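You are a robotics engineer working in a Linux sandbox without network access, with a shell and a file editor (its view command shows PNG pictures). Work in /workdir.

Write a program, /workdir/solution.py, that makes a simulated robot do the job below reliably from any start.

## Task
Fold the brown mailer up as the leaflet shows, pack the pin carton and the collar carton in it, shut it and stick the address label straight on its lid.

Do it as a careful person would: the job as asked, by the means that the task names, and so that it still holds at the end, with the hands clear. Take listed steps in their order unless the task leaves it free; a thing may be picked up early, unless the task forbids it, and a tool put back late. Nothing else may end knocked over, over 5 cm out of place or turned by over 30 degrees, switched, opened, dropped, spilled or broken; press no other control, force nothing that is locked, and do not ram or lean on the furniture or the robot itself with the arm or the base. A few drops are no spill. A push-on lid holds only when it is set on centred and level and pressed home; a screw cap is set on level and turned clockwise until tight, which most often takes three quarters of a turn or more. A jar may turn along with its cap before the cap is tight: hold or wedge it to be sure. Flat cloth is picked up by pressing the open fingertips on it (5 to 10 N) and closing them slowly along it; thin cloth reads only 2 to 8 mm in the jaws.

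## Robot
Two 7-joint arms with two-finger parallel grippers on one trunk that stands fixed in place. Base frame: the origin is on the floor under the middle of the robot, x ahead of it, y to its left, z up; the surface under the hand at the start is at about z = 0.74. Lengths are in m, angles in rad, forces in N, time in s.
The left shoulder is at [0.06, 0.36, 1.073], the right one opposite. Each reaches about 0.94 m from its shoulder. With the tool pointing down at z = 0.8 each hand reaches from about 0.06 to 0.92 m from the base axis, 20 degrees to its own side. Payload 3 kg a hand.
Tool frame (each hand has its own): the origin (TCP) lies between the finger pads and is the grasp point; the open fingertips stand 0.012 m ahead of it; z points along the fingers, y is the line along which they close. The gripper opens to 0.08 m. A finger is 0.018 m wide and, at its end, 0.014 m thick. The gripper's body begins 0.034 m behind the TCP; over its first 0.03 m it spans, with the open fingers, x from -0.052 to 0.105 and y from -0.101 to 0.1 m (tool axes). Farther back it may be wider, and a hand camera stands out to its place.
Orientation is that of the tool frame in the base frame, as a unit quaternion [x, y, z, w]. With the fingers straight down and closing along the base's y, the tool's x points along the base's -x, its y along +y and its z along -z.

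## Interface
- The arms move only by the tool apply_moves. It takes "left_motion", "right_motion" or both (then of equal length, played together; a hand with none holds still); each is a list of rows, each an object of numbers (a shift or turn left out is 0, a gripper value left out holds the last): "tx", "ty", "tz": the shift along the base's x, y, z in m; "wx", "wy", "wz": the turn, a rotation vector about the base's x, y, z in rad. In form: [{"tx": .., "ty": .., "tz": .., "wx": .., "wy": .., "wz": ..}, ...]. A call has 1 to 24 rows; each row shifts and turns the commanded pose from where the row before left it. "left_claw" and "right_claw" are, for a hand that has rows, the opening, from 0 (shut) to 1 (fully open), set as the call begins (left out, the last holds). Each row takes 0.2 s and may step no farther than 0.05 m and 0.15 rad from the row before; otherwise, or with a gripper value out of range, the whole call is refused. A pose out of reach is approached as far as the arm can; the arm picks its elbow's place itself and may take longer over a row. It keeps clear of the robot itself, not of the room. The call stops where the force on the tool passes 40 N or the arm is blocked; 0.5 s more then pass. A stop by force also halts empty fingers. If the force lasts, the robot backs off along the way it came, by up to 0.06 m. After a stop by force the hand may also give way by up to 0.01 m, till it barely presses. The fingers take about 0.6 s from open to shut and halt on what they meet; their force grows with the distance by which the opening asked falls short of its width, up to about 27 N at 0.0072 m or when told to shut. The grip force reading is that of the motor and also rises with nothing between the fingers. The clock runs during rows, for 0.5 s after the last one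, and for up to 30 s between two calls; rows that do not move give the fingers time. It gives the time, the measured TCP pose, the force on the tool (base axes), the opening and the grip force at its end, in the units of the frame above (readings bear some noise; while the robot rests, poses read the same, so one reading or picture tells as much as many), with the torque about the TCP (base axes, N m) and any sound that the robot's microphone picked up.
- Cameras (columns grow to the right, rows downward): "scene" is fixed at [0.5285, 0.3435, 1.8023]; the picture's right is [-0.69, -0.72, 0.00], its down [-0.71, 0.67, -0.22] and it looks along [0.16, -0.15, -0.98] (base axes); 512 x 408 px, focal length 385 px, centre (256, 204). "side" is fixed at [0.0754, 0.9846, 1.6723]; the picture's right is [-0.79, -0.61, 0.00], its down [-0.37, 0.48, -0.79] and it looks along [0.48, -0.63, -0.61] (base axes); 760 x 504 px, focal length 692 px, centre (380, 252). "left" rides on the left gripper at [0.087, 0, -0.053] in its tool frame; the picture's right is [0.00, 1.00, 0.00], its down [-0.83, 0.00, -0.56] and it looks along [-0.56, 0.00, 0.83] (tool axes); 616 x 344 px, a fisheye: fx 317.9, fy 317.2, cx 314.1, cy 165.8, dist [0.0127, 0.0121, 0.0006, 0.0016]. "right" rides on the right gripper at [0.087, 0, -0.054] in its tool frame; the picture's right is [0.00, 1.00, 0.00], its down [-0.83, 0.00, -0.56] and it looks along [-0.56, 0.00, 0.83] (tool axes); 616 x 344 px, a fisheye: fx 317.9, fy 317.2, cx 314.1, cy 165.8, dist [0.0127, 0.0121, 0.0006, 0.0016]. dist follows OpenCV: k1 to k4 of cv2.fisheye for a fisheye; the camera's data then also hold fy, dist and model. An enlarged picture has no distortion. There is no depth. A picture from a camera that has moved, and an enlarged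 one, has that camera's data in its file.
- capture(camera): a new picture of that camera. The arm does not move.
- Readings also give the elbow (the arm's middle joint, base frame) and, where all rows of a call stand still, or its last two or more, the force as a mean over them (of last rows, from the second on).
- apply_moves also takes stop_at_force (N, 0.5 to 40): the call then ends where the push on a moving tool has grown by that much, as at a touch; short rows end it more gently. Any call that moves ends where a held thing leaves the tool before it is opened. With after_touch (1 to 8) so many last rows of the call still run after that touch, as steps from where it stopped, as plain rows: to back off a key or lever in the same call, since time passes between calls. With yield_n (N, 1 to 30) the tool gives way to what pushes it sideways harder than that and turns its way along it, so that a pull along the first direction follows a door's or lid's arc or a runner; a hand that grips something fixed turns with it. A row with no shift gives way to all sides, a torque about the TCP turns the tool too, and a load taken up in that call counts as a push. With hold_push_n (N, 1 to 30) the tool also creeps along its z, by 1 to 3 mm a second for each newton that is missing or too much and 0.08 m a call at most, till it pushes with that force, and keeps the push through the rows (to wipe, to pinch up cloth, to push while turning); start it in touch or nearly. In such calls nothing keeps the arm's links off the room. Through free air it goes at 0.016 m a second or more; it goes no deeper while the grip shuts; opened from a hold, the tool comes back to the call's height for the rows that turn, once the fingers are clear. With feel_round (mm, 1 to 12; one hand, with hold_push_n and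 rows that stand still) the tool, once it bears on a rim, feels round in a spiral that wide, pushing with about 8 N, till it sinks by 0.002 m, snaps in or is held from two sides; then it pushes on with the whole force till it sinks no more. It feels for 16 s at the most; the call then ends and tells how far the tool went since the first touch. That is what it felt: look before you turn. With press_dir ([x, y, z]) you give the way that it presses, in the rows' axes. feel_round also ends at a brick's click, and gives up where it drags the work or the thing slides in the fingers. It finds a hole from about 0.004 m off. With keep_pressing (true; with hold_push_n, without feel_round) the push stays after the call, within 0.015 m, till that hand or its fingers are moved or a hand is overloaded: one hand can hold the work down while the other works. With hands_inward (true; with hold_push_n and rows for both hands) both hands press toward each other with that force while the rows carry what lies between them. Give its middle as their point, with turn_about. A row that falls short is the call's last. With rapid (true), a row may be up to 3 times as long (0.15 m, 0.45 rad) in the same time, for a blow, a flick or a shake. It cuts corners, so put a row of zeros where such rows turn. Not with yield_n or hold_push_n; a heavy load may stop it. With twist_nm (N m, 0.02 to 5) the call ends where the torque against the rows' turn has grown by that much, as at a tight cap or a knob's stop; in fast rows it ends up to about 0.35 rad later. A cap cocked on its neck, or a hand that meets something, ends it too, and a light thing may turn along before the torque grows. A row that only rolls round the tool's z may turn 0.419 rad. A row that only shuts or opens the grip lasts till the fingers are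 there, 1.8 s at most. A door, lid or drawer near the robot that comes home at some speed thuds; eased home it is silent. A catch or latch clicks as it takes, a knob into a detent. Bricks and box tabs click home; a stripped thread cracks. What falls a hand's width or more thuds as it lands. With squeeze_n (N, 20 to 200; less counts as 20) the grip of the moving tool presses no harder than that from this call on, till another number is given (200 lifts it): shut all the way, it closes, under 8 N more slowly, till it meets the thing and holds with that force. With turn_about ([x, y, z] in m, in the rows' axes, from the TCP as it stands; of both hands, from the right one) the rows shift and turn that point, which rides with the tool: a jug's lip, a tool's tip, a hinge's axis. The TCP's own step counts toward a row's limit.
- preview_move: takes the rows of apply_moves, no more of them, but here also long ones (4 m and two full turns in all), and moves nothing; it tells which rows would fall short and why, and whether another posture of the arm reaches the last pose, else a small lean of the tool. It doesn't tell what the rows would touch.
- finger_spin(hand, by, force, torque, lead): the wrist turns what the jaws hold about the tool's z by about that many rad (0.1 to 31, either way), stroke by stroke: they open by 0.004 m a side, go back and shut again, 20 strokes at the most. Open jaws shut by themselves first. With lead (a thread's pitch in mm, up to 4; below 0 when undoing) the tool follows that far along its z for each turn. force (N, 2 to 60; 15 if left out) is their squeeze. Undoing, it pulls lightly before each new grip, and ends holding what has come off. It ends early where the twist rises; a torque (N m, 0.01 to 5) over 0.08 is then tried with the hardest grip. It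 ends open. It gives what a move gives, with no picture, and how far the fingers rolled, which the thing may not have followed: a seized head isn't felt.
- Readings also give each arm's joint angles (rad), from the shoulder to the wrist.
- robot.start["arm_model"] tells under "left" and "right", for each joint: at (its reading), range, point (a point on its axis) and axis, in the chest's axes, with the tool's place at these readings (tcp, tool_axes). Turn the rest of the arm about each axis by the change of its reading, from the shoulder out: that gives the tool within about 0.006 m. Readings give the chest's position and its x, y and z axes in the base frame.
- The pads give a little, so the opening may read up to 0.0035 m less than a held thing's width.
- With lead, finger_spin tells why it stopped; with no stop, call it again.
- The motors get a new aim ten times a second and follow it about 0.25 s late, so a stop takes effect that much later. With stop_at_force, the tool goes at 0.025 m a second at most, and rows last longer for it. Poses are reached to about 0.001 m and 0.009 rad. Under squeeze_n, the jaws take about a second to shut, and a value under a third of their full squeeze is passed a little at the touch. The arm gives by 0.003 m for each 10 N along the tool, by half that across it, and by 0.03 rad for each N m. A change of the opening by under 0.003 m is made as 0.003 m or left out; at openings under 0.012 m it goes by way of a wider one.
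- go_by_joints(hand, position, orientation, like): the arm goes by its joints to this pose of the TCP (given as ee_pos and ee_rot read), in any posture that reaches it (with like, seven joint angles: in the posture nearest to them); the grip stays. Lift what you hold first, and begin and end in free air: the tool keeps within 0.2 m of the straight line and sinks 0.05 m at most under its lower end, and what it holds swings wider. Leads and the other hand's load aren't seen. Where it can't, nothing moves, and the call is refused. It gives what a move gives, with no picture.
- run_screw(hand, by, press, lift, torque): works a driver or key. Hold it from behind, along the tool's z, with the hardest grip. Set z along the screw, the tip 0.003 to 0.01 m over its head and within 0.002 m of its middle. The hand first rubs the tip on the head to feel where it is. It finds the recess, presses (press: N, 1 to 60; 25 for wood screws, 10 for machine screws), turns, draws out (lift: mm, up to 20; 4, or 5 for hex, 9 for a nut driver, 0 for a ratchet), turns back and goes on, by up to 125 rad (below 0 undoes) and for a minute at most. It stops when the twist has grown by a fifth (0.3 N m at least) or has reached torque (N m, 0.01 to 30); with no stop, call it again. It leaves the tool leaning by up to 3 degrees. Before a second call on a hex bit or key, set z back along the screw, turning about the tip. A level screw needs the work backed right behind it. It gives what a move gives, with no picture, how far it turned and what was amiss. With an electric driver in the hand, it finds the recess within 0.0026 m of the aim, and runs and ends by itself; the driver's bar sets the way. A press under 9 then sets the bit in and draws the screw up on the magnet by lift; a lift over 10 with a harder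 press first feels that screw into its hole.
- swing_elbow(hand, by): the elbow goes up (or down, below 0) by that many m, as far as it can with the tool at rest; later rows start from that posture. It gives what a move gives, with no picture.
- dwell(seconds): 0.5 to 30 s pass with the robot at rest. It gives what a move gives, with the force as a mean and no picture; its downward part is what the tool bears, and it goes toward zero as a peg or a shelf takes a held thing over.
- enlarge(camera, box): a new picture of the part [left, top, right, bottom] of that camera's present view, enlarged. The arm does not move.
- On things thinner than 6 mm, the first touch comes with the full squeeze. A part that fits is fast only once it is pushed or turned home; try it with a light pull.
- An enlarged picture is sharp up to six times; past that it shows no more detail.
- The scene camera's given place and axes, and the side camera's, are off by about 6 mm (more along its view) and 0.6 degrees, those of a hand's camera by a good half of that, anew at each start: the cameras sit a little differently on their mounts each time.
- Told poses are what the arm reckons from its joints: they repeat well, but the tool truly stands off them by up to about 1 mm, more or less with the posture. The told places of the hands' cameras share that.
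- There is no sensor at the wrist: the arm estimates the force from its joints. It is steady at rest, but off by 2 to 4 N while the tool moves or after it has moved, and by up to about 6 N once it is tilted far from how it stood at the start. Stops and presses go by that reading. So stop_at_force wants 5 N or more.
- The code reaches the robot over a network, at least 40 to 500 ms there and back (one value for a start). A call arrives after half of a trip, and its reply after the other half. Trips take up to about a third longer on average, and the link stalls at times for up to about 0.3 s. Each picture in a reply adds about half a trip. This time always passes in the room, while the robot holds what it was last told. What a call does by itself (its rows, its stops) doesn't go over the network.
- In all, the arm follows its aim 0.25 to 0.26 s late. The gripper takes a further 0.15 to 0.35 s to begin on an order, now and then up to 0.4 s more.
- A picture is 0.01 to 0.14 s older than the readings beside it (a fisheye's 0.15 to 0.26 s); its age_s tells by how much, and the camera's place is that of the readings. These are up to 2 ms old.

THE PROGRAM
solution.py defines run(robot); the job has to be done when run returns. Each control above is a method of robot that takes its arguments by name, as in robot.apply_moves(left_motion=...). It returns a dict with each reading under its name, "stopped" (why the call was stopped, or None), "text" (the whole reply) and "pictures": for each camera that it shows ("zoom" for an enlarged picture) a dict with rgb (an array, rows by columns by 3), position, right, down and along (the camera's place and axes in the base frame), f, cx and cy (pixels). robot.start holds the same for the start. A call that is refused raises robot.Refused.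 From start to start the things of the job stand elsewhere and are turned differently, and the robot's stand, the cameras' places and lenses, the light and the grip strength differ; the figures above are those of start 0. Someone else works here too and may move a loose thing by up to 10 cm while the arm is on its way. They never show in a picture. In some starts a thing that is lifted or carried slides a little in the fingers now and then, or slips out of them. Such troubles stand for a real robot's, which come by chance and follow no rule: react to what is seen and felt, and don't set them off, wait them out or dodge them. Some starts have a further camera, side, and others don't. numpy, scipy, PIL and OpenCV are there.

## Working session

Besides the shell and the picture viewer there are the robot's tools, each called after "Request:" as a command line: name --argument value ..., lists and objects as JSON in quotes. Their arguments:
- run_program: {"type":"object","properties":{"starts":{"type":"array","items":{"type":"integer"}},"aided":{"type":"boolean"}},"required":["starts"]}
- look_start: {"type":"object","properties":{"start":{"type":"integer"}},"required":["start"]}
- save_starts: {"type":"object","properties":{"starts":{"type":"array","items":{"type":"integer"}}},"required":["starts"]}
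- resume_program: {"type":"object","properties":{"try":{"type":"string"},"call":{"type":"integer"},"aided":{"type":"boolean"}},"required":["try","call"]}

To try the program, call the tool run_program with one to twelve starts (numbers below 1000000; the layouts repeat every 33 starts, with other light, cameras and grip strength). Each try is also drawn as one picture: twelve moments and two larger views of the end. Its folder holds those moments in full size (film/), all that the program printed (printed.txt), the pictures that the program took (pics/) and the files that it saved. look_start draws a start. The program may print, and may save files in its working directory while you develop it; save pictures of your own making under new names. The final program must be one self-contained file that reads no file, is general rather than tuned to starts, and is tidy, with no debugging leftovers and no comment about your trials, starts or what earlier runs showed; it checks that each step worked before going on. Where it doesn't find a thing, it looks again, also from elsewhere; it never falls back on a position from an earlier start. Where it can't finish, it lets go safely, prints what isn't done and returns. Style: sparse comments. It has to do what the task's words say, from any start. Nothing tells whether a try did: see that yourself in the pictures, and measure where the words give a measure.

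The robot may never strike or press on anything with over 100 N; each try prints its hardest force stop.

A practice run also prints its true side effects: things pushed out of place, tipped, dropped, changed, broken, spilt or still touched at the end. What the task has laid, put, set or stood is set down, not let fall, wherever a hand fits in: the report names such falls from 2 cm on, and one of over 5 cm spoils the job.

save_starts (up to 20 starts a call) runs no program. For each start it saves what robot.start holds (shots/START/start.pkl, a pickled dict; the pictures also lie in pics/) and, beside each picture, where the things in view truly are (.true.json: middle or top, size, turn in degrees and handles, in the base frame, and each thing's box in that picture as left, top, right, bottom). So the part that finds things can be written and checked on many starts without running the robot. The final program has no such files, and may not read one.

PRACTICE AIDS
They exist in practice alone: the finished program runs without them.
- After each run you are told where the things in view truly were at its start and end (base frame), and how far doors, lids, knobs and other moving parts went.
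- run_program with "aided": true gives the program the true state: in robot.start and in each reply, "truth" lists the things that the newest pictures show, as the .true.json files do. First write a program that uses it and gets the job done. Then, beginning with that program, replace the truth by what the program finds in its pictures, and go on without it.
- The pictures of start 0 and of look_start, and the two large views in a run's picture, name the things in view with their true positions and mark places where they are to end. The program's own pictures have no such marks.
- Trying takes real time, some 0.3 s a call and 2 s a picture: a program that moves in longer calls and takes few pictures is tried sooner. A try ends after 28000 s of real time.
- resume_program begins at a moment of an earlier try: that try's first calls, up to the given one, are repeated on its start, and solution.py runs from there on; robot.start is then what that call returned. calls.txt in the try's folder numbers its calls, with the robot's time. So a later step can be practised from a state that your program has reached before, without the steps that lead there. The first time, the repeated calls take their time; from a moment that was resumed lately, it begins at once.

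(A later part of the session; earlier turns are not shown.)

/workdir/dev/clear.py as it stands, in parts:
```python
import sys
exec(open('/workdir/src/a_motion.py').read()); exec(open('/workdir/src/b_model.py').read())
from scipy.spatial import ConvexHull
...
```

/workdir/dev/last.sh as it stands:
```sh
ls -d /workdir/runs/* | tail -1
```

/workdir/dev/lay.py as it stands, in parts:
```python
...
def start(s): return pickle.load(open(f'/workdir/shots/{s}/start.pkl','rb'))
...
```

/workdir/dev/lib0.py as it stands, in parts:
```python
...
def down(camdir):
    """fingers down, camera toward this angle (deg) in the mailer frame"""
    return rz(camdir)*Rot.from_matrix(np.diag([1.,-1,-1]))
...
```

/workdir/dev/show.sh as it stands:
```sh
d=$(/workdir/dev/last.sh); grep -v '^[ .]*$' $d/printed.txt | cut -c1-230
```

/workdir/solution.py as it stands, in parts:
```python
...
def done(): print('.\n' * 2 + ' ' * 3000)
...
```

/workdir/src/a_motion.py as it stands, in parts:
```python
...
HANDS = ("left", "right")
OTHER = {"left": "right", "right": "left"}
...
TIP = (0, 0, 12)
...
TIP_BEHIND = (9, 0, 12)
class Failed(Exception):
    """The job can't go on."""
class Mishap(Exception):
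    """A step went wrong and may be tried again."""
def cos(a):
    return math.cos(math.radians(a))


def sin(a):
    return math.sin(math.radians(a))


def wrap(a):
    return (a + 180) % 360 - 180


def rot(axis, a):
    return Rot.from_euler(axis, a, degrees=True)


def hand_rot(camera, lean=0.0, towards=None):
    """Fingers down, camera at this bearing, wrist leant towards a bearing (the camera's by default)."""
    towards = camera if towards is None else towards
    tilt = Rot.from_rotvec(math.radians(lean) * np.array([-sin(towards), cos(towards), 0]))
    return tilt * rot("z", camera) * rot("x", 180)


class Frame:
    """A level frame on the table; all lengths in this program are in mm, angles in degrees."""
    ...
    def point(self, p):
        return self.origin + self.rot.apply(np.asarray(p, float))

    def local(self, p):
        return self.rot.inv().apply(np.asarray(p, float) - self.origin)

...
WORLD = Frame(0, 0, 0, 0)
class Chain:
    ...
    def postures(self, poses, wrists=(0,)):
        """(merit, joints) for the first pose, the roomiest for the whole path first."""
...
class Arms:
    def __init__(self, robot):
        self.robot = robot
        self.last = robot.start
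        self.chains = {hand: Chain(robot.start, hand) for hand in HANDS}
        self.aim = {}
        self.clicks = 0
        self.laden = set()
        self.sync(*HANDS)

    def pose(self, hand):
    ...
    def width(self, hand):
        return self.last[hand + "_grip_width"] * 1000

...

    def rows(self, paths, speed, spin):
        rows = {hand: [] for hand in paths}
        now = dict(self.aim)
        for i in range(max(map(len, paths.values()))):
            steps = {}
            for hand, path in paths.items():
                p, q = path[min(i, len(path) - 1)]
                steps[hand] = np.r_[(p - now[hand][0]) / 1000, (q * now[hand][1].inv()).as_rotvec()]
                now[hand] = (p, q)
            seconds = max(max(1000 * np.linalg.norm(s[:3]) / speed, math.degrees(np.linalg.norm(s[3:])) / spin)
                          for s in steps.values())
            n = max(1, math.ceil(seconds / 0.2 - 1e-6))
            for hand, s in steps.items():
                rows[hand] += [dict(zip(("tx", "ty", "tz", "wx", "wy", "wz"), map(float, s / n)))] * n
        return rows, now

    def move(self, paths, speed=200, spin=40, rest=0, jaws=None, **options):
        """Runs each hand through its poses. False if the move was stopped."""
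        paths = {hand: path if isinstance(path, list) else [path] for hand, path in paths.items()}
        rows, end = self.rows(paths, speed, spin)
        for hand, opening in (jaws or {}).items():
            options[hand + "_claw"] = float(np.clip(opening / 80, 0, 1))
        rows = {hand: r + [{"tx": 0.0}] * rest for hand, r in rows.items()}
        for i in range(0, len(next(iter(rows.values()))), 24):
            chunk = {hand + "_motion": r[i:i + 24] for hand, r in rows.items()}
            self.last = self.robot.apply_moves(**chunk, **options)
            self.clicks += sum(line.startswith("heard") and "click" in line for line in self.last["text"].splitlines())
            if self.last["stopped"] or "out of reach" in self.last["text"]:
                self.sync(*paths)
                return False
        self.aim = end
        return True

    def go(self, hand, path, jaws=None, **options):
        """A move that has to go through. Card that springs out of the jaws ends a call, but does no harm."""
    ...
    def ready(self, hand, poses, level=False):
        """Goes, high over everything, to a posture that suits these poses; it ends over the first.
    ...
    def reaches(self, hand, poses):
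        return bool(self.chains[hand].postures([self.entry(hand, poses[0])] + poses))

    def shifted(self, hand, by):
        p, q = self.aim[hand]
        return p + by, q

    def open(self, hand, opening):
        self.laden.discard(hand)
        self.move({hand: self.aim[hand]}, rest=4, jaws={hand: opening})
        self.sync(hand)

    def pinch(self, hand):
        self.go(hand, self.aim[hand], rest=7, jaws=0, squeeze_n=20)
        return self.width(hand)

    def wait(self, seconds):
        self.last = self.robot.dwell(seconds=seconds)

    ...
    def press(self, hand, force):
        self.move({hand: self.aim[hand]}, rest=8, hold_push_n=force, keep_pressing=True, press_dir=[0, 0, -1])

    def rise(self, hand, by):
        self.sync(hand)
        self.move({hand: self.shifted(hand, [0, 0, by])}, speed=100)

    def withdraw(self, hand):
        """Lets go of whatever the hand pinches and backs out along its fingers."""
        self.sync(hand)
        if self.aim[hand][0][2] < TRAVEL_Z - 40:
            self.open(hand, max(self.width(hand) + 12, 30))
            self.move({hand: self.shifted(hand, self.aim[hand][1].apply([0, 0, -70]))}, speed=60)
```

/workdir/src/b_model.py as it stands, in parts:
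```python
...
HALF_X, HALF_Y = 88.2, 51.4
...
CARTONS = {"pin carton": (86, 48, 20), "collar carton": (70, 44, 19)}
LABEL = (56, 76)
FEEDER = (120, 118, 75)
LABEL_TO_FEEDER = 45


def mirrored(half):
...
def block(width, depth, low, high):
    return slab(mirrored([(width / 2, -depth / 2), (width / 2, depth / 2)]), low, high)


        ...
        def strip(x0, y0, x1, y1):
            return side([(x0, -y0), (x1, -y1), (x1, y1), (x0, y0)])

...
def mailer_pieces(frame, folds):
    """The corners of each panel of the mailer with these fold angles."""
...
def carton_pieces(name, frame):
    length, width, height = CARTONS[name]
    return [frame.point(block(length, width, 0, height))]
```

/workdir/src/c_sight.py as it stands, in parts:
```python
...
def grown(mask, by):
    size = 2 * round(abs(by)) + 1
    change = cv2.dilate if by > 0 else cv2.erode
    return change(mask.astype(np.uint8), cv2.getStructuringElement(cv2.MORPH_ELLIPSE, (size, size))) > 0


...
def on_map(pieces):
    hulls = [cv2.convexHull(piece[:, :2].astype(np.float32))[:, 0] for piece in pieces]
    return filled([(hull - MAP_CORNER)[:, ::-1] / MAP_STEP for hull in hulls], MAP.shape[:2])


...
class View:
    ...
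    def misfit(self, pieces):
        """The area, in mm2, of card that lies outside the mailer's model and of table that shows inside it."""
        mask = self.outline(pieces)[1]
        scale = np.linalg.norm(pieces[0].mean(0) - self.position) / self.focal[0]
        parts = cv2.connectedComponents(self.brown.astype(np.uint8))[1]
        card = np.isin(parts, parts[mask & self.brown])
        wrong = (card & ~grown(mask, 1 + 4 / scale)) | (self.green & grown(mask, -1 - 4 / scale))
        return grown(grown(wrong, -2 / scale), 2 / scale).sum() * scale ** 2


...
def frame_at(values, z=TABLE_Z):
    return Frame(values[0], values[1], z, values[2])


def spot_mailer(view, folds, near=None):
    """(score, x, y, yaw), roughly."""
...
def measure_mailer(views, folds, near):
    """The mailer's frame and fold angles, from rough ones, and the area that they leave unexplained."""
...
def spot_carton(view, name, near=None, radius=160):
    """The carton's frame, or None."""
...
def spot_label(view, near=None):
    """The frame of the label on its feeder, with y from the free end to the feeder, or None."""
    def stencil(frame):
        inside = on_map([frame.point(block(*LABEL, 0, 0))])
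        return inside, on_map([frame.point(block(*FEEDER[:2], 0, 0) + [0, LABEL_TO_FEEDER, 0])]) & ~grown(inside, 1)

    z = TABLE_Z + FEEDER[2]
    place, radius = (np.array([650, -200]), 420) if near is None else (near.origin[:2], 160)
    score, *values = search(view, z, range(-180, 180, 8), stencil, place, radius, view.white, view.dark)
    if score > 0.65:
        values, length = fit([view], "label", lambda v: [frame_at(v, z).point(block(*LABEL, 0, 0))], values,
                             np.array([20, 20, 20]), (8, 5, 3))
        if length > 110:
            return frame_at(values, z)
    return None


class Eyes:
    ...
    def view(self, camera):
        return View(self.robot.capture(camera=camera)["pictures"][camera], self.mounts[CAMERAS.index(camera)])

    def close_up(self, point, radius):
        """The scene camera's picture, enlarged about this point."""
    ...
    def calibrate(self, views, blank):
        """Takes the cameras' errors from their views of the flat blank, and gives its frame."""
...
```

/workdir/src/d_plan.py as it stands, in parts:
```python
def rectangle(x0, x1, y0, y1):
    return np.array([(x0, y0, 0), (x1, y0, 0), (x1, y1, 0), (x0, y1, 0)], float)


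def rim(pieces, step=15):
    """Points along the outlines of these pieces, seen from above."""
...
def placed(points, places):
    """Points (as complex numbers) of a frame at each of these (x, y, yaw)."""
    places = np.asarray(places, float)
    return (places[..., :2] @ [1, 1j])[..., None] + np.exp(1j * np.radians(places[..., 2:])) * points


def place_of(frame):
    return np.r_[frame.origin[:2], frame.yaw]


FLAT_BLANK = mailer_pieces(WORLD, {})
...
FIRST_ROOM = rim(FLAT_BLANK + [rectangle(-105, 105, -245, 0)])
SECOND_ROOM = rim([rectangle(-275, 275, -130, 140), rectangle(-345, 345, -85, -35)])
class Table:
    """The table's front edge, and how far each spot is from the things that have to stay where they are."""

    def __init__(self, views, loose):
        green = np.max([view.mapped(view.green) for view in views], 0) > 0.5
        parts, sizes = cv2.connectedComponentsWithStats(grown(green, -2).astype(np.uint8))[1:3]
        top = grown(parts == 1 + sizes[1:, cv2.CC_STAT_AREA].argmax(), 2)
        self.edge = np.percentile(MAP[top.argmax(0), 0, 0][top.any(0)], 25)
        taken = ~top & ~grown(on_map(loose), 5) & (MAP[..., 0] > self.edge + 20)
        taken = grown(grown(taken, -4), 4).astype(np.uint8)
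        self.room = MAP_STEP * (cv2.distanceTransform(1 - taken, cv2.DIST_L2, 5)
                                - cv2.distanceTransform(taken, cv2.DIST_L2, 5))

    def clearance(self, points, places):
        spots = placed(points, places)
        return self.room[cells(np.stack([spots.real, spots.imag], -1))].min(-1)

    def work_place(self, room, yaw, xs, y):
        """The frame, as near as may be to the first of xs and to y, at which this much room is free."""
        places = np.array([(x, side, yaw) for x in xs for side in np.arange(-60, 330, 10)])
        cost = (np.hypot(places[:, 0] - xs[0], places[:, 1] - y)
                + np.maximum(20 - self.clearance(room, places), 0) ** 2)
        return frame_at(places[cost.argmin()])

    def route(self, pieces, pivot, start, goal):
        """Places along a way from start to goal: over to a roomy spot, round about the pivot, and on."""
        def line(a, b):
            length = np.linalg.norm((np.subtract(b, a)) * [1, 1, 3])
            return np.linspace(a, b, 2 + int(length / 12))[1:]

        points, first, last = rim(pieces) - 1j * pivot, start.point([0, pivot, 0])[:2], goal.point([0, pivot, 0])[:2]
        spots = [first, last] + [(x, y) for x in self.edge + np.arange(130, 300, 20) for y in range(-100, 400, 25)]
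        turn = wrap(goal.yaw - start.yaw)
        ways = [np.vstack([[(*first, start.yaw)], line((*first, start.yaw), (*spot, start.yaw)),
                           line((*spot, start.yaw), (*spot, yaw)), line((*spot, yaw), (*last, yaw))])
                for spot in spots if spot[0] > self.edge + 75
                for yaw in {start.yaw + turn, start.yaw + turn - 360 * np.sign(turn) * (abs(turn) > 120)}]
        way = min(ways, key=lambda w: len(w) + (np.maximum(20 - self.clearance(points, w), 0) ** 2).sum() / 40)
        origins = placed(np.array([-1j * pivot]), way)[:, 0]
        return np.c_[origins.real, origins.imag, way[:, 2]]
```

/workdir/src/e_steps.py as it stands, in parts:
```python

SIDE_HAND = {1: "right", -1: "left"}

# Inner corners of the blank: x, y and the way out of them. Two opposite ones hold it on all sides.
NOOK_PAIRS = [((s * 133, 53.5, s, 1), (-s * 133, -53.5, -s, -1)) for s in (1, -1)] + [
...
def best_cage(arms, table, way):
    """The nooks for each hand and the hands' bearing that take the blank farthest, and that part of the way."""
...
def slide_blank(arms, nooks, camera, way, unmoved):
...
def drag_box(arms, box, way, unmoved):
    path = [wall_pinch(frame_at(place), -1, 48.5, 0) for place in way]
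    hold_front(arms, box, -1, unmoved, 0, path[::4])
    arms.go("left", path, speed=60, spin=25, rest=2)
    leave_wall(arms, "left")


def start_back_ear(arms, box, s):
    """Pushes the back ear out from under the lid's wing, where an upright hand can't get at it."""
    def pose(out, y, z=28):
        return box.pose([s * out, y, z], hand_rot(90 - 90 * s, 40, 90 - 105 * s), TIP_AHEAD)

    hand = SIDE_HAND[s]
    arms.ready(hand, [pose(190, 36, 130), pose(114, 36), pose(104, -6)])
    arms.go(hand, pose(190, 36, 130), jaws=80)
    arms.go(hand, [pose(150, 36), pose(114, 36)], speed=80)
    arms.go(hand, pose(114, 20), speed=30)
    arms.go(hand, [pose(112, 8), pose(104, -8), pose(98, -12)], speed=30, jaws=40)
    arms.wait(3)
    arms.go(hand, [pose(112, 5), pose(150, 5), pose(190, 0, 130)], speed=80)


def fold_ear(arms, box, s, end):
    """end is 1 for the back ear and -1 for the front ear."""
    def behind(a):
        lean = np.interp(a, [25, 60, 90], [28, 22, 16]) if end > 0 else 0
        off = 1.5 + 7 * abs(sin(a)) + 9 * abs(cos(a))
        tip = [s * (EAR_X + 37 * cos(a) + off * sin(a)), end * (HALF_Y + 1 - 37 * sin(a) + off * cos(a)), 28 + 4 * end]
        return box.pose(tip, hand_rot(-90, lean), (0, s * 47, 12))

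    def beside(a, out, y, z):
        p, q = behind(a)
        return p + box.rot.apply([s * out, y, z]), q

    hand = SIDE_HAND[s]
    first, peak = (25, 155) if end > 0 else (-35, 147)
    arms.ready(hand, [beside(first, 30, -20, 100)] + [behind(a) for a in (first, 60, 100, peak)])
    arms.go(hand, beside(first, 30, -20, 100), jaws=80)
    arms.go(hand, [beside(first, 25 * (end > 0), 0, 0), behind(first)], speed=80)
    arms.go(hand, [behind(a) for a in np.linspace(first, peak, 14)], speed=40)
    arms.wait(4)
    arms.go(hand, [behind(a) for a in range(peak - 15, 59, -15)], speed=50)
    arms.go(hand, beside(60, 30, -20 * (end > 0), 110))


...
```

View /workdir/runs/004_start2/z_leaf.png

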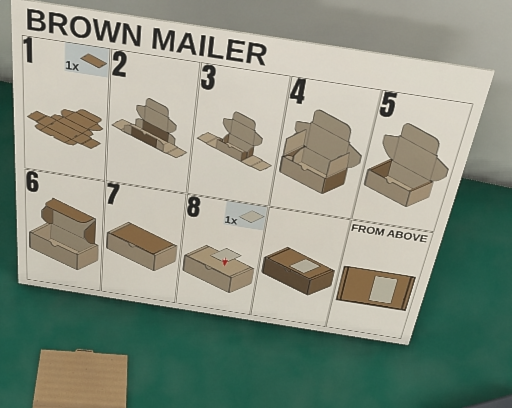

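View /workdir/runs/038_start8/z5.png

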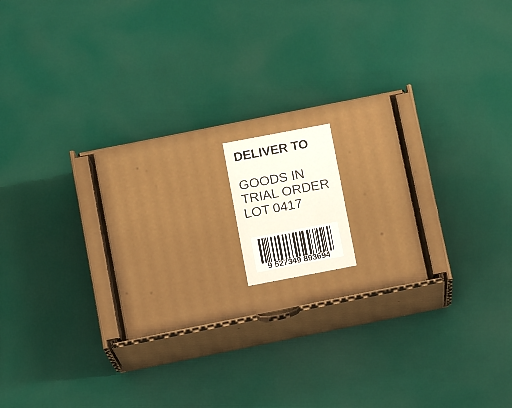

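```bash
cd /workdir; grep -v '^[ .]*$' runs/038_start8/printed.txt | cut -c1-200; sed -n '/^def run/,$p' runs/038_start8/solution.py;  sed -n '/^def run/,$p' runs/037_start8/solution.py; grep -v '^[ .]*$' runs/037_start8/printed.txt | cut -c1-200
```

```text
 L -0.47 -0.28 0.10 2.40 0.04 1.02 -1.96 R 1.02 0.36 -0.06 1.92 -1.48 0.78 0.52
[6] over w=0.5 F=[-4. -0.  3.] FL=[ 1. -0. -1.] tip [ 17.2  -9.5 109.3] label [17.  9. 96.] -1.0 35 [0.815, 0.857]  feeder [0.621, -0.245, 0.777] -90.0
[9] laid w=0.5 F=[-6. -1.  2.] FL=[ 1. -0. -1.] tip [ 17.4 -17.5  78.8] label [17.  5. 76.] -1.0 14 [0.806, 0.827]  feeder [0.621, -0.245, 0.777] -90.0
[14] pressed w=0.5 F=[-4.  0.  1.] FL=[-3. -0. 10.] tip [ 17.  -16.4  78.4] label [16.  6. 76.] 0.0 20 [0.804, 0.827]  feeder [0.621, -0.245, 0.777] -90.0
[16] open w=16.4 F=[-4. -1.  1.] FL=[-3. -1. 10.] tip [ 17.6 -12.6  87.8] label [16.  6. 77.] 0.0 24 [0.804, 0.829]  feeder [0.621, -0.245, 0.777] -90.0
[17] out w=16.4 F=[-4. -1.  1.] FL=[-2. -1.  9.] tip [ 17.5 -59.3  97.5] label [16.  4. 65.] 0.0 1 [0.804, 0.806]  feeder [0.621, -0.245, 0.777] -90.0
   [20]> right hand out of reach, approached as far as the arm can: row 2 (row 2: the arm would meet the other arm; short by 0.035 m and 0.0 rad)
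[22] risen w=16.4 F=[-0. -1. -1.] FL=[ 1. -2. -2.] tip [571.8 -90.9 307.8] label [16.  4. 64.] 0.0 3 [0.802, 0.806]  feeder [0.621, -0.245, 0.777] -90.0
[24] dab 32 66.3 w=16.4 F=[-1. -1. -0.] FL=[-4.  1. 15.] tip [571.9 -91.2 307.9] label [16.  5. 65.] 0.0 2 [0.803, 0.806]  feeder [0.621, -0.245, 0.777] -90.0
[27] dab 17 65.8 w=16.4 F=[-1. -1. -0.] FL=[-7.  1. 16.] tip [571.9 -91.4 308.1] label [17.  5. 65.] 0.0 2 [0.803, 0.806]  feeder [0.621, -0.245, 0.777] -90.0
[30] dab 2 65.0 w=16.4 F=[-2. -1. -0.] FL=[-8.  3. 16.] tip [571.9 -91.4 308.1] label [17.  4. 64.] 0.0 2 [0.802, 0.806]  feeder [0.621, -0.245, 0.777] -90.0
[33] dab -13 64.3 w=16.4 F=[-2. -1.  0.] FL=[-5.  0. 14.] tip [571.9 -91.3 308. ] label [17.  4. 64.] 0.0 3 [0.802, 0.806]  feeder [0.621, -0.245, 0.777] -90.0
[36] dab -28 63.3 w=16.4 F=[-1. -1. -0.] FL=[-5.  0. 14.] tip [571.9 -91.3 308.1] label [17.  4. 64.] 0.0 3 [0.802, 0.806]  feeder [0.621, -0.245, 0.777] -90.0
[40] end w=16.4 F=[-0. -0. -0.] FL=[ 1. -0. -0.] tip [571.9 -91.  307.9] label [17.  4. 64.] 0.0 3 [0.802, 0.806]  feeder [0.621, -0.245, 0.777] -90.0
[43] end t=959 L e[0 0 0] F[0 1 -0] w17 R e[-0 0 -0] F[0 -1 -0] w16 M 1,1,1 0 t0 bw=91? fw=89? lfe=89 liw=87 llw=93 low=90 lwt=93 lid=92 rfe=89? riw=88? rlw=93? row=90? rwt=91? tf=88?
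def run(robot):
    A = Arms(Spy(robot)); A.wait(0.5)
    M = Frame(571, 172, 740, -90)
    stick_label(A, M, label_rot(30, 0, 0))
    rep(A, M, 'end')
    done()
def run(robot):
    A = Arms(Spy(robot)); A.wait(0.5)
    M = true_frame()
    t = TRUTH['address label']; L = Frame(*np.array(t['centre']) * 1000, t['yaw'])
    take_label(A, L, label_rot(30, 0, 0))
    done()
 L 0.00 -0.23 -0.13 2.36 -0.04 1.01 -1.68 R 0.29 -0.17 -0.01 2.72 -2.60 0.50 1.23
[6] at w=29.4 F=[-6.  0.  2.] FL=[ 1. -1.  1.] tip [ -0.1 -23.5   0.1] label [0. 0. 0.] 0.0 0 [0.815, 0.816]  feeder [0.621, -0.245, 0.777] -90.0
[9] shut w=0.5 F=[-3. -1. 11.] FL=[ 1. -1.  1.] tip [ -0.  -21.7   4.6] label [0. 1. 6.] 0.0 0 [0.815, 0.828]  feeder [0.621, -0.245, 0.777] -90.0
[12] -22,10 w=0.5 F=[-2. -0.  2.] FL=[ 1. -1.  1.] tip [ -0.2 -20.8  10.3] label [0. 2. 9.] 0.0 12 [0.815, 0.834]  feeder [0.621, -0.245, 0.777] -90.0
[14] -20,22 w=0.5 F=[-4.  1.  2.] FL=[ 1. -1.  1.] tip [  0.1 -18.8  22.4] label [ 0.  2. 16.] 0.0 23 [0.815, 0.847]  feeder [0.621, -0.245, 0.777] -90.0
[16] -22,40 w=0.5 F=[-4. -1.  2.] FL=[ 1. -2.  1.] tip [ -0.  -21.6  39.9] label [-0. -3. 28.] 0.0 34 [0.821, 0.864]  feeder [0.621, -0.245, 0.777] -90.0
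[18] -30,70 w=0.5 F=[-4.  1.  2.] FL=[ 1. -1.  1.] tip [ -0.  -29.3  69.9] label [ -0. -11.  58.] 0.0 34 [0.851, 0.894]  feeder [0.621, -0.245, 0.777] -90.0
 L -0.15 0.70 0.82 1.93 0.12 0.40 -1.22 R 0.29 0.10 -0.01 2.60 -2.73 0.63 1.37
```

```bash
cd /workdir; python3 - <<'EOF'
s=open('src/e_steps.py').read()
s=s.replace('''SIDE_HAND = {1: "right", -1: "left"}
''','''SIDE_HAND = {1: "right", -1: "left"}
CAGE_REACH = 785
''')
s+='''

def carton_grip(carton, z, lean=0, along=12):
    """The jaws across the carton, with the camera over its +x end."""
    return carton.pose([along, 0, z], hand_rot(0, lean))


def hold_on(arms, carton):
    """The carton's frame, turned to suit the left hand, and the least lean with which that hand reaches it."""
    for lean in (0, 14, -14, 26, -26, -38):
        for yaw in sorted((carton.yaw, carton.yaw + 180), key=lambda yaw: -cos(yaw - 130)):
            frame = Frame(*carton.origin, 105 + wrap(yaw - 105))
            if arms.reaches("left", [carton_grip(frame, 90, lean, 30), carton_grip(frame, 10, lean)]):
                return frame, lean
    raise Failed("a carton is out of reach")


def carry_path(start, goal, lean):
    count = 2 + int(abs(goal.yaw - start.yaw) / 30)
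    return [carton_grip(frame_at(place), 42, lean) for place in np.linspace(place_of(start), place_of(goal), count)]


def fetch_carton(arms, name, carton, goal, look):
    """Takes the carton by its top half and carries it, low over the table, to the goal. Gives the hand's lean."""
    carton, lean = hold_on(arms, carton)
    over = carton_grip(carton, 90, lean, 30)
    arms.ready("left", [over, carton_grip(carton, 10, lean)] + carry_path(carton, goal, lean))
    arms.go("left", over, jaws=80, rest=2)
    seen = look(carton)
    if seen is None or np.linalg.norm(seen.origin - carton.origin) > 30:
        raise Mishap(f"the {name} isn't where it was")
    carton = Frame(*seen.origin, carton.yaw + wrap(2 * (seen.yaw - carton.yaw)) / 2)
    arms.go("left", carton_grip(carton, 40, lean), speed=100)
    if not arms.move({"left": carton_grip(carton, 10, lean)}, speed=25, rest=1, stop_at_force=9):
        raise Mishap(f"the fingers met the {name}'s top")
    if abs(arms.pinch("left") - CARTONS[name][1]) > 5:
        raise Mishap(f"the fingers missed the {name}")
    arms.laden.add("left")
    arms.go("left", carry_path(carton, goal, lean), speed=120)
    return lean


def set_down(arms, name, pose):
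    arms.move({"left": pose}, speed=25, rest=1, stop_at_force=9)
    if abs(arms.width("left") - CARTONS[name][1]) > 5:
        raise Mishap(f"the {name} slipped out")
    arms.open("left", CARTONS[name][1] + 10)
    arms.rise("left", 60)


def park_carton(arms, name, carton, spot, look):
    lean = fetch_carton(arms, name, carton, spot, look)
    set_down(arms, name, carton_grip(spot, 10, lean))


def pack_carton(arms, name, carton, box, x, look):
    """The carton goes in across the box, as deep as the palm lets it."""
    def pose(x, y, z):
        return box.pose([x, y, z], hand_rot(-90))

    fetch_carton(arms, name, carton, Frame(*box.point([-210, -33, 0]), 180 + wrap(box.yaw + 90)), look)
    arms.go("left", [pose(-170, -45, 90), pose(x, -45, 90), pose(x, -11, 85)], speed=120, rest=1)
    arms.go("left", pose(x, -11, 40), speed=50)
    set_down(arms, name, pose(x, -11, 22))
    arms.go("left", pose(x, -45, 110))


def label_rot(skew, flip):
    """The hand lying down with its jaws over and under the label, in the label's frame."""
    return rot("x", -30 - abs(skew) / 7) * rot("z", skew) * hand_rot(180 * flip, 90, -90)


def taking_path(label, skew, flip):
    q = label_rot(skew, flip)
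    back = 9 * abs(sin(skew))
    return [label.pose([-y * sin(skew), y * cos(skew) - 24 - back, z], q)
            for y, z in ((-50, 130), (-32, 15), (-26, 2), (0, 1), (3, 22), (-6, 70), (-30, 130))]


def lid_z(y):
    return 66 - 0.045 * (HALF_Y - y)


def laying_path(box, skew, flip):
    q = label_rot(skew, flip)
    back = 9 * abs(sin(skew))
    return [box.pose([LABEL_X + away * sin(skew), y - back - away * cos(skew), lid_z(y) + z], q)
            for y, away, z in ((-40, 0, 180), (-13, 0, 45), (-13, 0, 34), (-17.5, 0, 24), (-20.5, 0, 15),
                               (-16, 0, 24), (-16, 22, 28), (-16, 47, 36), (-16, 70, 70))]


def label_grip(arms, label, box):
    """(skew, flip): the straightest hold with which the right arm can both take the label and lay it."""
    chain = arms.chains["right"]
    for skew in (0, 15, -15, 30, -30, 42, -42):
        for flip in (0, 1):
            if all(chain.postures(path, (0, -2, 2)) for path in (taking_path(label, skew, flip), laying_path(box, skew, flip))):
                return skew, flip
    raise Failed("the right arm finds no hold on the label")


def take_label(arms, label, grip, look):
    path = taking_path(label, *grip)
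    arms.ready("right", path, level=True)
    arms.go("right", path[1], speed=100, jaws=30, rest=2)
    seen = look(label)
    if seen is None or np.linalg.norm(seen.origin - label.origin) > 6:
        raise Mishap("the label isn't where it was")
    arms.go("right", path[2:4], speed=40, rest=1)
    arms.pinch("right")
    arms.laden.add("right")
    arms.go("right", path[4:], speed=25)


def stick_label(arms, box, grip, unmoved):
    """The right hand lays the label's far end on the lid; the left holds that end, then presses all of it down."""
    def dab(y, z, lean=0, x=LABEL_X):
        return box.pose([x, y, lid_z(y) + z], hand_rot(90, lean), TIP_BEHIND if lean else TIP)

    path = laying_path(box, *grip)
    arms.ready("right", path, level=True)
    arms.go("right", path[1], speed=100, rest=2)
    unmoved()
    arms.go("right", path[2:5], speed=15, rest=2)
    aside = dab(50, 60, 25, LABEL_X - 150)
    arms.ready("left", [aside, dab(33, 0, 25)])
    arms.go("left", [aside, dab(50, 40, 25), dab(33, 5, 25)], speed=100, jaws=16)
    arms.move({"left": dab(33, -6, 25)}, speed=10, stop_at_force=6)
    arms.press("left", 10)
    arms.laden.discard("right")
    arms.go("right", path[5], speed=20, jaws=16, rest=2)
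    arms.go("right", path[6:], speed=20)
    arms.go("right", arms.shifted("right", box.rot.apply([150, -20, 60])))
    arms.rise("left", 20)
    for y in (29, 14, -1, -16, -30):
        arms.go("left", [dab(y, 12), dab(y, 3)], speed=60)
        arms.go("left", dab(y, -5), speed=15, rest=3)
        arms.go("left", dab(y, 12), speed=60)
'''
open('src/e_steps.py','w').write(s)
s=open('src/b_model.py').read()
s=s.replace('LABEL_TO_FEEDER = 45\n','LABEL_TO_FEEDER = 45\nLABEL_X = 17\n')
open('src/b_model.py','w').write(s)
EOF
cat > src/f_job.py <<'EOF'


PARKED = {"left": WORLD.pose([380, 600, 1048], hand_rot(135)), "right": WORLD.pose([380, -540, 1048], hand_rot(225))}
TRIES = 4


def both(name, angle):
    return {(name, s): angle for s in (1, -1)}


class Job:
    def __init__(self, robot):
        self.arms = Arms(robot)
        self.eyes = Eyes(robot)
        self.box = self.table = self.places = None
        self.folds, self.seen_folds, self.cartons = {}, {}, {}

    def park(self):
        for hand in self.arms.latest_first():
            self.arms.ready(hand, [PARKED[hand]])

    def let_go(self):
        for hand in self.arms.latest_first():
            self.arms.withdraw(hand)

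    def tries(self, what, step):
        """Repeats a step until it tells that its work is done."""
        for _ in range(TRIES):
            try:
                if step():
                    return
            except Mishap as mishap:
                note(f"{what}: {mishap}")
                self.let_go()
        raise Failed(f"couldn't {what}")

    def find(self, what, spot, hands):
        """Looks with the scene camera, then with the hands' cameras from one place after another."""
        found = spot(self.eyes.view("scene"))
        if found is None:
            self.park()
            found = spot(self.eyes.view("scene"))
        for hand in hands:
            side = self.arms.chains[hand].outward
            for x, y, camera in ((430, 500, 180), (430, 250, 180), (400, 30, 180), (620, 450, 110), (620, 150, 110)):
                if found is None:
                    self.arms.ready(hand, [WORLD.pose([x, side * y, 1048], hand_rot(side * camera))])
                    found = spot(self.eyes.view(hand))
                    if found is not None or y == 150:
                        self.park()
        if found is None:
            raise Failed(f"can't find {what}")
        return found

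    def watch(self, middle, back=110, aside=300, camera=110, lean=15):
        """Views of this point from the scene camera and from a hand high up on either side."""
        for hand in self.arms.latest_first():
            side = self.arms.chains[hand].outward
            x, y = np.clip(middle[0] - back, 330, 620), middle[1] + side * aside
            self.arms.ready(hand, [WORLD.pose([x, y, 1048], hand_rot(side * camera, lean))])
        self.arms.wait(0.5)
        return self.views(middle)

    def views(self, middle):
        return [self.eyes.close_up(middle, 300)] + [self.eyes.view(hand) for hand in HANDS]

    def find_mailer(self, folds):
        def spot(view):
            score, *place = spot_mailer(view, folds)
            return frame_at(place) if score > 0.6 else None

        return self.find("the mailer", spot, HANDS)

    def look(self, *states):
        """Measures the mailer, and keeps the one of these sets of folds that fits it best."""
        for _ in range(3):
            views = self.watch(self.box.point([0, 30, 30]))
            results = [(*measure_mailer(views, folds, self.box), folds) for folds in states or [self.folds]]
            box, seen_folds, misfit, folds = min(results, key=lambda result: result[2])
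            dbg_look(self, results)
            if misfit < 2500:
                self.box, self.seen_folds, self.folds = box, seen_folds, folds
                return
            self.box = self.find_mailer(self.folds)
        raise Failed("the mailer doesn't look as it should")

    def unmoved(self):
        pieces = mailer_pieces(self.box, self.seen_folds)
        misfits = [view.misfit(pieces) for view in self.views(self.box.point([0, 30, 30]))]
        note(f"   unmoved {np.round(misfits)}", 2)
        if np.median(misfits) > 900:
            raise Mishap("the mailer has moved")

    def find_carton(self, name):
        return self.find(f"the {name}", lambda view: spot_carton(view, name), ["left"])

    def carton_look(self, name):
        return lambda near: spot_carton(self.eyes.view("left"), name, near)

    def find_label(self):
        return self.find("the label", spot_label, ["right"])

    def survey(self):
        def step():
            self.park()
            views.append(self.eyes.view("scene"))
            blank = self.find_mailer({})
            middle = blank.point([0, 50, 0])
            near = self.watch(middle) + self.watch(middle, 170, 170, 180, 0)
            self.box = self.eyes.calibrate(near, blank)
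            views.extend(near)
            return self.box is not None

        views = []
        self.tries("measure the blank", step)
        self.park()
        self.arms.wait(0.5)
        views += [self.eyes.view(hand) for hand in HANDS]
        self.cartons = {name: self.find_carton(name) for name in CARTONS}
        loose = mailer_pieces(self.box, {}) + [carton_pieces(*carton)[0] for carton in self.cartons.items()]
        self.table = Table(views, loose, [self.find_label().point(block(*LABEL, 0, 0))])
        edge = self.table.edge
        self.places = (self.table.work_place(FIRST_ROOM, 0, edge + np.array([178, 170, 190]), 60),
                       self.table.work_place(SECOND_ROOM, -90, max(560, edge + 85) + np.array([0, -15, 15, -30]), 0))
        dbg_survey(self)

    def clear_away(self):
        """Sets the cartons aside, beyond the room that the folding takes."""
        way = self.table.route(FLAT_BLANK, 42, self.box, self.places[0])
        limit = 60 + max(placed(rim(FLAT_BLANK), way).imag.max(), self.places[0].origin[1] + 430,
                         self.places[1].origin[1] + 345)

        def step(name):
            self.cartons[name] = carton = self.find_carton(name)
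            if carton.origin[1] > limit and hold_on(self.arms, carton)[1] == 0:
                return True
            others = [frame for other, frame in self.cartons.items() if other != name]
            park_carton(self.arms, name, carton, self.table.free_spot(limit + 15, others), self.carton_look(name))
            self.park()
            return False

        for name in sorted(CARTONS, key=lambda name: -self.cartons[name].origin[1]):
            self.tries(f"set the {name} aside", lambda: step(name))

    def is_at(self, place, within, turned):
        return (np.linalg.norm(self.box.origin - place.origin) < within
                and abs(wrap(self.box.yaw - place.yaw)) < turned)

    def bring_blank(self):
        for _ in range(8):
            self.look()
            if self.is_at(self.places[0], 15, 6):
                return
            way = self.table.route(FLAT_BLANK, 42, self.box, self.places[0])
            try:
                slide_blank(self.arms, *best_cage(self.arms, self.table, way), self.unmoved)
            except Mishap as mishap:
                note(f"slide: {mishap}")
                self.let_go()
            self.box = self.find_mailer({})
        raise Failed("couldn't slide the blank into reach")

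    def bring_box(self, place):
        def step():
            if not self.is_at(place, 25, 8):
                way = self.table.route(mailer_pieces(WORLD, self.folds), 0, self.box, place)
                try:
                    drag_box(self.arms, self.box, way, self.unmoved)
                    self.box = place
                except Mishap as mishap:
                    note(f"drag: {mishap}")
                    self.let_go()
                    self.box = self.find_mailer(self.folds)
                self.look()
            return self.is_at(place, 25, 8)

        self.tries("draw the box into reach", step)

    def fold(self, what, change, step, *how):
        goal = {**self.folds, **change}
        for _ in range(TRIES):
            try:
                step(self.arms, self.box, *how, self.unmoved)
            except Mishap as mishap:
                note(f"{what}: {mishap}")
                self.let_go()
            note(what)
            self.look(goal, self.folds)
            if self.folds == goal:
                return
        raise Failed(f"couldn't {what}")

    def fold_up(self):
        self.bring_blank()
        self.fold("raise the front wall", {"front": 87, **both("front ear", -19)}, fold_front)
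        self.fold("raise the back wall", {"back": 87, "tuck": 17, **both("back ear", -13)}, fold_back)
        self.bring_box(self.places[1])
        for s in (1, -1):
            self.fold("turn the ears in", {("front ear", s): 88, ("back ear", s): 88, "back": 80}, fold_ears, s)
        for s in (1, -1):
            self.bring_box(self.places[1])
            self.fold("raise a side wall", {("outer", s): 90, ("inner", s): 12}, raise_side, s)
            self.fold("roll a side wall in", {("top", s): 93, ("inner", s): 87, "back": 89}, roll_side, s, s == 1)

    def pack(self):
        def step(name, x):
            self.park()
            pack_carton(self.arms, name, self.find_carton(name), self.box, x, self.carton_look(name))
            self.look()
            return True

        self.bring_box(self.places[1])
        for name, x in zip(CARTONS, (-22, 27)):
            self.tries(f"pack the {name}", lambda: step(name, x))

    def shut(self):
        for s in (1, -1):
            self.fold("fold a wing in", {("wing", s): 93}, fold_wing, s)
        self.fold("fold the tuck", {"tuck": 50}, fold_tuck)
        self.fold("shut the lid", {"lid": 91.5, "tuck": 88, "back": 91}, shut_lid)

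    def label(self):
        self.park()
        label = self.find_label()
        self.arms.ready("right", [WORLD.pose([*(label.origin[:2] - [30, 0]), 930], hand_rot(180))])
        self.arms.go("right", WORLD.pose([*(label.origin[:2] - [30, 0]), 930], hand_rot(180)), jaws=80, rest=2)
        label = spot_label(self.eyes.view("right"), label)
        grip = label_grip(self.arms, label, self.box)
        note(f"label {place_of(label).round(1)} grip {grip}")
        take_label(self.arms, label, grip, lambda near: near)
        stick_label(self.arms, self.box, grip, self.unmoved)
        self.park()


def run(robot):
    job = Job(dbg_wrap(robot))
    stages = [("fold the mailer up", (job.survey, job.clear_away, job.fold_up)), ("pack the cartons", (job.pack,)),
              ("shut the mailer", (job.shut,)), ("stick the label on", (job.label,))]
    try:
        while stages:
            for step in stages[0][1]:
                step()
            del stages[0]
    except (Failed, Mishap, robot.Refused) as trouble:
        print(f"Stopped: {trouble}. Not done: {', '.join(name for name, _ in stages)}.")
        job.let_go()
    dbg_end(job)
EOF
python3 - <<'EOF'
s=open('/workdir/src/a_motion.py').read()
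s=s.replace('''        self.laden = set()
''','''        self.laden = set()
        self.latest = "left"
''')
s=s.replace('''    def rows(self, paths''','''    def latest_first(self):
        return self.latest, OTHER[self.latest]

    def rows(self, paths''')
s=s.replace('''        rows, end = self.rows(paths, speed, spin)
''','''        rows, end = self.rows(paths, speed, spin)
        self.latest = next(iter(paths))
''')
open('/workdir/src/a_motion.py','w').write(s)
s=open('/workdir/src/d_plan.py').read()
s=s.replace('def __init__(self, views, loose):','def __init__(self, views, loose, fixed):')
s=s.replace('taken = grown(grown(taken, -4), 4).astype(np.uint8)','taken = (grown(grown(taken, -4), 4) | on_map(fixed)).astype(np.uint8)')
s=s.replace('''    def route(self''','''    def free_spot(self, beyond, others):
        """A place for a carton, to the left of this y and clear of the other cartons."""
        places = np.array([(x, y, 180) for x in self.edge + np.arange(75, 320, 15) for y in beyond + np.arange(0, 150, 25)])
        near = np.min([np.linalg.norm(places[:, :2] - other.origin[:2], axis=1) for other in others], 0)
        cost = (np.hypot(places[:, 0] - 480, 2 * (places[:, 1] - beyond)) + np.maximum(130 - near, 0) ** 2
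                + np.maximum(20 - self.clearance(rim([rectangle(-50, 50, -60, 60)]), places), 0) ** 2)
        return frame_at(places[cost.argmin()])

    def route(self''')
open('/workdir/src/d_plan.py','w').write(s)
EOF
cat > src/dbg.py <<'EOF'


# ---- dev only
from PIL import Image
import pickle, time, traceback
TRUTH = {}
VERB = 2
SPY = []
np.set_printoptions(precision=1, suppress=True, linewidth=200)
class Spy:
    def __init__(s, robot):
        s._r = robot; s.start = robot.start; s.Refused = robot.Refused; s.n = 0; s.t = 0; s.pics = []; s._take(robot.start)
    def _take(s, r):
        s.t = r.get('time', s.t)
        for t in r.get('truth', []): TRUTH[t['name'].replace('brown mailer ', '')] = dict(t, n=s.n)
    def __getattr__(s, k):
        f = getattr(s._r, k)
        def g(**kw):
            try: r = f(**kw)
            except s.Refused as e:
                s.n += 1; note(f'  REFUSED {k} {kw.get("hand")} {np.round(kw.get("position", 0), 2).tolist()} {str(e)[:120]}'); raise
            s.n += 1; s._take(r)
            if k in ('capture', 'enlarge'): s.pics.append((s.n, kw['camera'], next(iter(r['pictures'].values()))))
            who = [x.name for x in traceback.extract_stack()[-6:-1] if x.name not in ('move', 'go', 'g', 'step', '<lambda>')][-1:]
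            if r.get('stopped') and 'stop_at_force' not in kw: note(f'  STOPPED {who} ' + r['stopped'][:110])
            if k in ('apply_moves', 'go_by_joints'):
                for l in r['text'].split('\n'):
                    if l.strip() and not l.startswith(('time', 'left_', 'right_', 'chest', 'left joints', 'right joints', 'stopped', 'stops so far')): note(f'  > {who} ' + l[:170], 1 if k == 'apply_moves' else 3)
            return r
        return g
def dbg_wrap(robot):
    SPY.append(Spy(robot)); return SPY[0]
def note(text, level=1):
    if level <= VERB: print(f'[{SPY[0].n}]', text)
def tframe(name):
    t = TRUTH[name]; return Frame(t['centre'][0] * 1000, t['centre'][1] * 1000, 740, t['yaw'])
def terr(name, F, sym=360):
    if name not in TRUTH: return place_of(F).round(0)
    T = tframe(name); return np.r_[(F.origin - T.origin)[:2], wrap((F.yaw - T.yaw) * 360 / sym) * sym / 360]
def tfolds():
    ab = lambda n: ''.join(w[0] for w in n.split()) if n != 'lid' else 'lid'
    return ' '.join(f"{ab(n)}={t['now']:.0f}" for n, t in sorted(TRUTH.items()) if 'now' in t and abs(t['now']) > 2.5)
LOOKS = []
def dbg_look(job, results):
    b = min(results, key=lambda r: r[2])
    LOOKS.append(dict(n=SPY[0].n, pics=SPY[0].pics[-3:], near=place_of(job.box), states=[r[3] for r in results], truth={k: dict(v) for k, v in TRUTH.items()}, mounts=job.eyes.mounts.copy()))
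    note(f"  look t={SPY[0].t:.0f} at {place_of(b[0]).round(0)} err {terr('brown mailer', b[0])} misfit {[round(min(r[2], 99999)) for r in results]} {tfolds()}")
def dbg_survey(job):
    note(f"survey t={SPY[0].t:.0f} blank {place_of(job.box).round(0)} err {terr('brown mailer', job.box)} cartons {[terr(n, f, 180) for n, f in job.cartons.items()]} edge {job.table.edge} places {[place_of(p)[:2] for p in job.places]} room {job.table.clearance(FIRST_ROOM, place_of(job.places[0])):.0f} {job.table.clearance(SECOND_ROOM, place_of(job.places[1])):.0f}".replace('array', ''))
    cv2.imwrite('room.png', np.clip(128 + job.table.room, 0, 255).astype(np.uint8)[::-1, ::-1])
    pickle.dump(dict(table=job.table.__dict__, box=place_of(job.box), places=[place_of(p) for p in job.places], mounts=job.eyes.mounts, cartons={n: place_of(f) for n, f in job.cartons.items()}), open('survey.pkl', 'wb'))
def dbg_end(job):
    if 'address label' in TRUTH and job.box is not None:
        job.eyes.view('scene'); M = tframe('brown mailer')
        for n in ('address label',) + tuple(CARTONS):
            if n in TRUTH: t = TRUTH[n]; note(f"end {n} {M.local(np.array(t['centre']) * 1000).round(0)} yaw {wrap(t['yaw'] - M.yaw)} tilt {t['tilt']}")
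        note(tfolds())
    note(f'end t={SPY[0].t:.0f}')
    pickle.dump(LOOKS, open('looks.pkl', 'wb'))
    print('.\n' * 2 + ' ' * 3000)
EOF
cat > dev/build.sh <<'EOF'
cd /workdir; cat src/a_motion.py src/b_model.py src/c_sight.py src/d_plan.py src/e_steps.py src/f_job.py src/dbg.py $1 > solution.py; python3 -m py_compile solution.py; python3 -m pyflakes solution.py 2>/dev/null | head
EOF
bash dev/build.sh; df -h /workdir | tail -1; nproc
```

```text
/dev/vda        252G  1.9G   80G   3% /
2
```

Request:
run_program --starts '[8]' --aided true

```text
start 8: the program ran to its end; ended at 402 s after 185 calls; force stops 1, the hardest at 40 N; side effects: none; picture: runs/040_start8/film.png
truly, at the start (base frame, m): brown mailer middle [0.588, 0.051, 0.741], turned -1.0 degrees; pin carton middle [0.532, 0.484, 0.75], turned -138.0 degrees; brown mailer inside top [0.588, 0.055, 0.743], turned -1.0 degrees; collar carton middle [0.434, 0.456, 0.749], turned 104.0 degrees; address label middle [0.576, -0.245, 0.815], turned -90.0 degrees; brown mailer left front ear middle [0.479, -0.029, 0.741], turned to -0.0 degrees (shut 90.0, open 0.0); brown mailer tuck flap middle [0.592, 0.293, 0.741], turned to -0.0 degrees (shut 90.0, open 0.0); brown mailer front wall middle [0.587, -0.031, 0.741], turned to 0.0 degrees (shut 90.0, open 0.0); brown mailer left outer wall middle [0.468, 0.053, 0.741], turned to -0.0 degrees (shut 90.0, open 0.0); brown mailer left wall top middle [0.433, 0.054, 0.741], turned to -0.0 degrees (shut 90.0, open 0.0); brown mailer left lid wing middle [0.49, 0.217, 0.741], turned to 0.0 degrees (shut 90.0, open 0.0); brown mailer lid middle [0.59, 0.216, 0.741], turned to -0.0 degrees (shut 90.0, open 0.0); brown mailer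 left inner wall middle [0.399, 0.054, 0.741], turned to -0.0 degrees (shut 90.0, open 0.0); brown mailer right front ear middle [0.694, -0.032, 0.741], turned to -0.0 degrees (shut 90.0, open 0.0); brown mailer left back ear middle [0.482, 0.134, 0.741], turned to 0.0 degrees (shut 90.0, open 0.0); label feeder middle [0.621, -0.245, 0.777], turned -90.0 degrees
truly, at the end (base frame, m): brown mailer middle [0.532, 0.073, 0.762], turned 0.0 degrees; pin carton middle [0.486, 0.575, 0.75], turned 180.0 degrees; brown mailer inside top [0.532, 0.077, 0.762], turned 0.0 degrees; collar carton middle [0.621, 0.575, 0.749], turned -180.0 degrees; address label middle [0.576, -0.245, 0.815], turned -90.0 degrees; brown mailer tuck flap middle [0.53, 0.309, 0.76], turned to 16.9 degrees (shut 90.0, open 0.0); brown mailer left front ear middle [0.427, 0.027, 0.813], turned to -24.7 degrees (shut 90.0, open 0.0); label feeder middle [0.621, -0.245, 0.777], turned -90.0 degrees; brown mailer left lid wing middle [0.431, 0.232, 0.746], turned to 0.0 degrees (shut 90.0, open 0.0); brown mailer front wall middle [0.532, 0.037, 0.811], turned to 88.4 degrees (shut 90.0, open 0.0); brown mailer lid middle [0.531, 0.233, 0.746], turned to 5.1 degrees (shut 90.0, open 0.0); brown mailer right front ear middle [0.638, 0.028, 0.813], turned to -24.7 degrees (shut 90.0, open 0.0); brown mailer left back ear middle [0.424, 0.15, 0.742], turned to 0.1 degrees (shut 90.0, open 0.0); brown mailer left outer wall middle [0.412, 0.072, 0.762], turned to 0.0 degrees (shut 90.0, open 0.0); brown mailer left wall top middle [0.377, 0.072, 0.762], turned to -0.1 degrees (shut 90.0, open 0.0); brown mailer right lid wing middle [0.631, 0.234, 0.746], turned to 0.1 degrees (shut 90.0, open 0.0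)
truly, parts that move: brown mailer left front ear turns from 90 (shut) to 0 (open) degrees: -0 at the start, -52.5 to -0 on the way, -24.7 at the end; brown mailer tuck flap turns from 90 (shut) to 0 (open) degrees: -0 at the start, -0.1 to 38.1 on the way, 16.9 at the end; brown mailer front wall turns from 90 (shut) to 0 (open) degrees: 0 at the start, 0 to 153.4 on the way, 88.4 at the end; brown mailer left outer wall turns from 90 (shut) to 0 (open) degrees: -0 at the start, -0.6 to 0.4 on the way, 0 at the end; brown mailer left wall top turns from 90 (shut) to 0 (open) degrees: -0 at the start, -0.6 to 0.2 on the way, -0.1 at the end; brown mailer left lid wing turns from 90 (shut) to 0 (open) degrees: 0 at the start, 0 to 0 on the way, 0 at the end; brown mailer lid turns from 90 (shut) to 0 (open) degrees: -0 at the start, -0.1 to 20.1 on the way, 5.1 at the end; brown mailer left inner wall turns from 90 (shut) to 0 (open) degrees: -0 at the start, -0 to 1.1 on the way, 0.9 at the end
```

```bash
cd /workdir; bash dev/show.sh
```

```text
[25] survey t=39 blank [587.  51.  -1.] err [-1.4 -0.2  0. ] cartons [([-0.4, -3.4,  0.4]), ([-1.2,  0.6, -0.6])] edge 350.0 places [([528.,  70.]), ([545., 100.])] room 21 21
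[32] set the pin carton aside: the fingers missed the pin carton
[81]   look t=156 at [587.  51.  -1.] err [-1.2 -0.2  0. ] misfit [33] 
[88]    unmoved [32.  0.  0.]
[107]   look t=209 at [530.  71.   1.] err [-0.9  0.2  0.4] misfit [37] 
[112]    unmoved [31.  0. 68.]
[129] raise the front wall
[137]   look t=282 at [531.  72.   1.] err [-1.1 -0.2 -0.5] misfit [17, 8689] fw=89 lfe=-25 rfe=-25
[142]    unmoved [ 0. 25.  0.]
[157]   STOPPED ['fold_back'] stopped in row 5 (left hand): the force on the tool passed its limit at 40 N (the readings are from after the 
[157] raise the back wall: the left hand was stopped
[161] raise the back wall
[169]   look t=364 at [531.  69.   0.] err [-0.7 -3.9  0.3] misfit [44954, 8114] bw=22 fw=88 lfe=-25 lid=5 rfe=-25 tf=17
[176]   look t=378 at [531.  69.   0.] err [-0.9 -4.1  0.4] misfit [45342, 8196] bw=22 fw=88 lfe=-25 lid=5 rfe=-25 tf=17
[183]   look t=393 at [531.  69.   0.] err [-0.7 -4.   0.4] misfit [45285, 8167] bw=22 fw=88 lfe=-25 lid=5 rfe=-25 tf=17
Stopped: the mailer doesn't look as it should. Not done: fold the mailer up, pack the cartons, shut the mailer, stick the label on.
[185] end address label [  44. -318.   75.] yaw -90.0 tilt 0
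[185] end pin carton [-46. 502.  10.] yaw -180.0 tilt 0
[185] end collar carton [ 89. 502.   9.] yaw -180.0 tilt 0
[185] bw=22 fw=88 lfe=-25 lid=5 rfe=-25 tf=17
[185] end t=393
```

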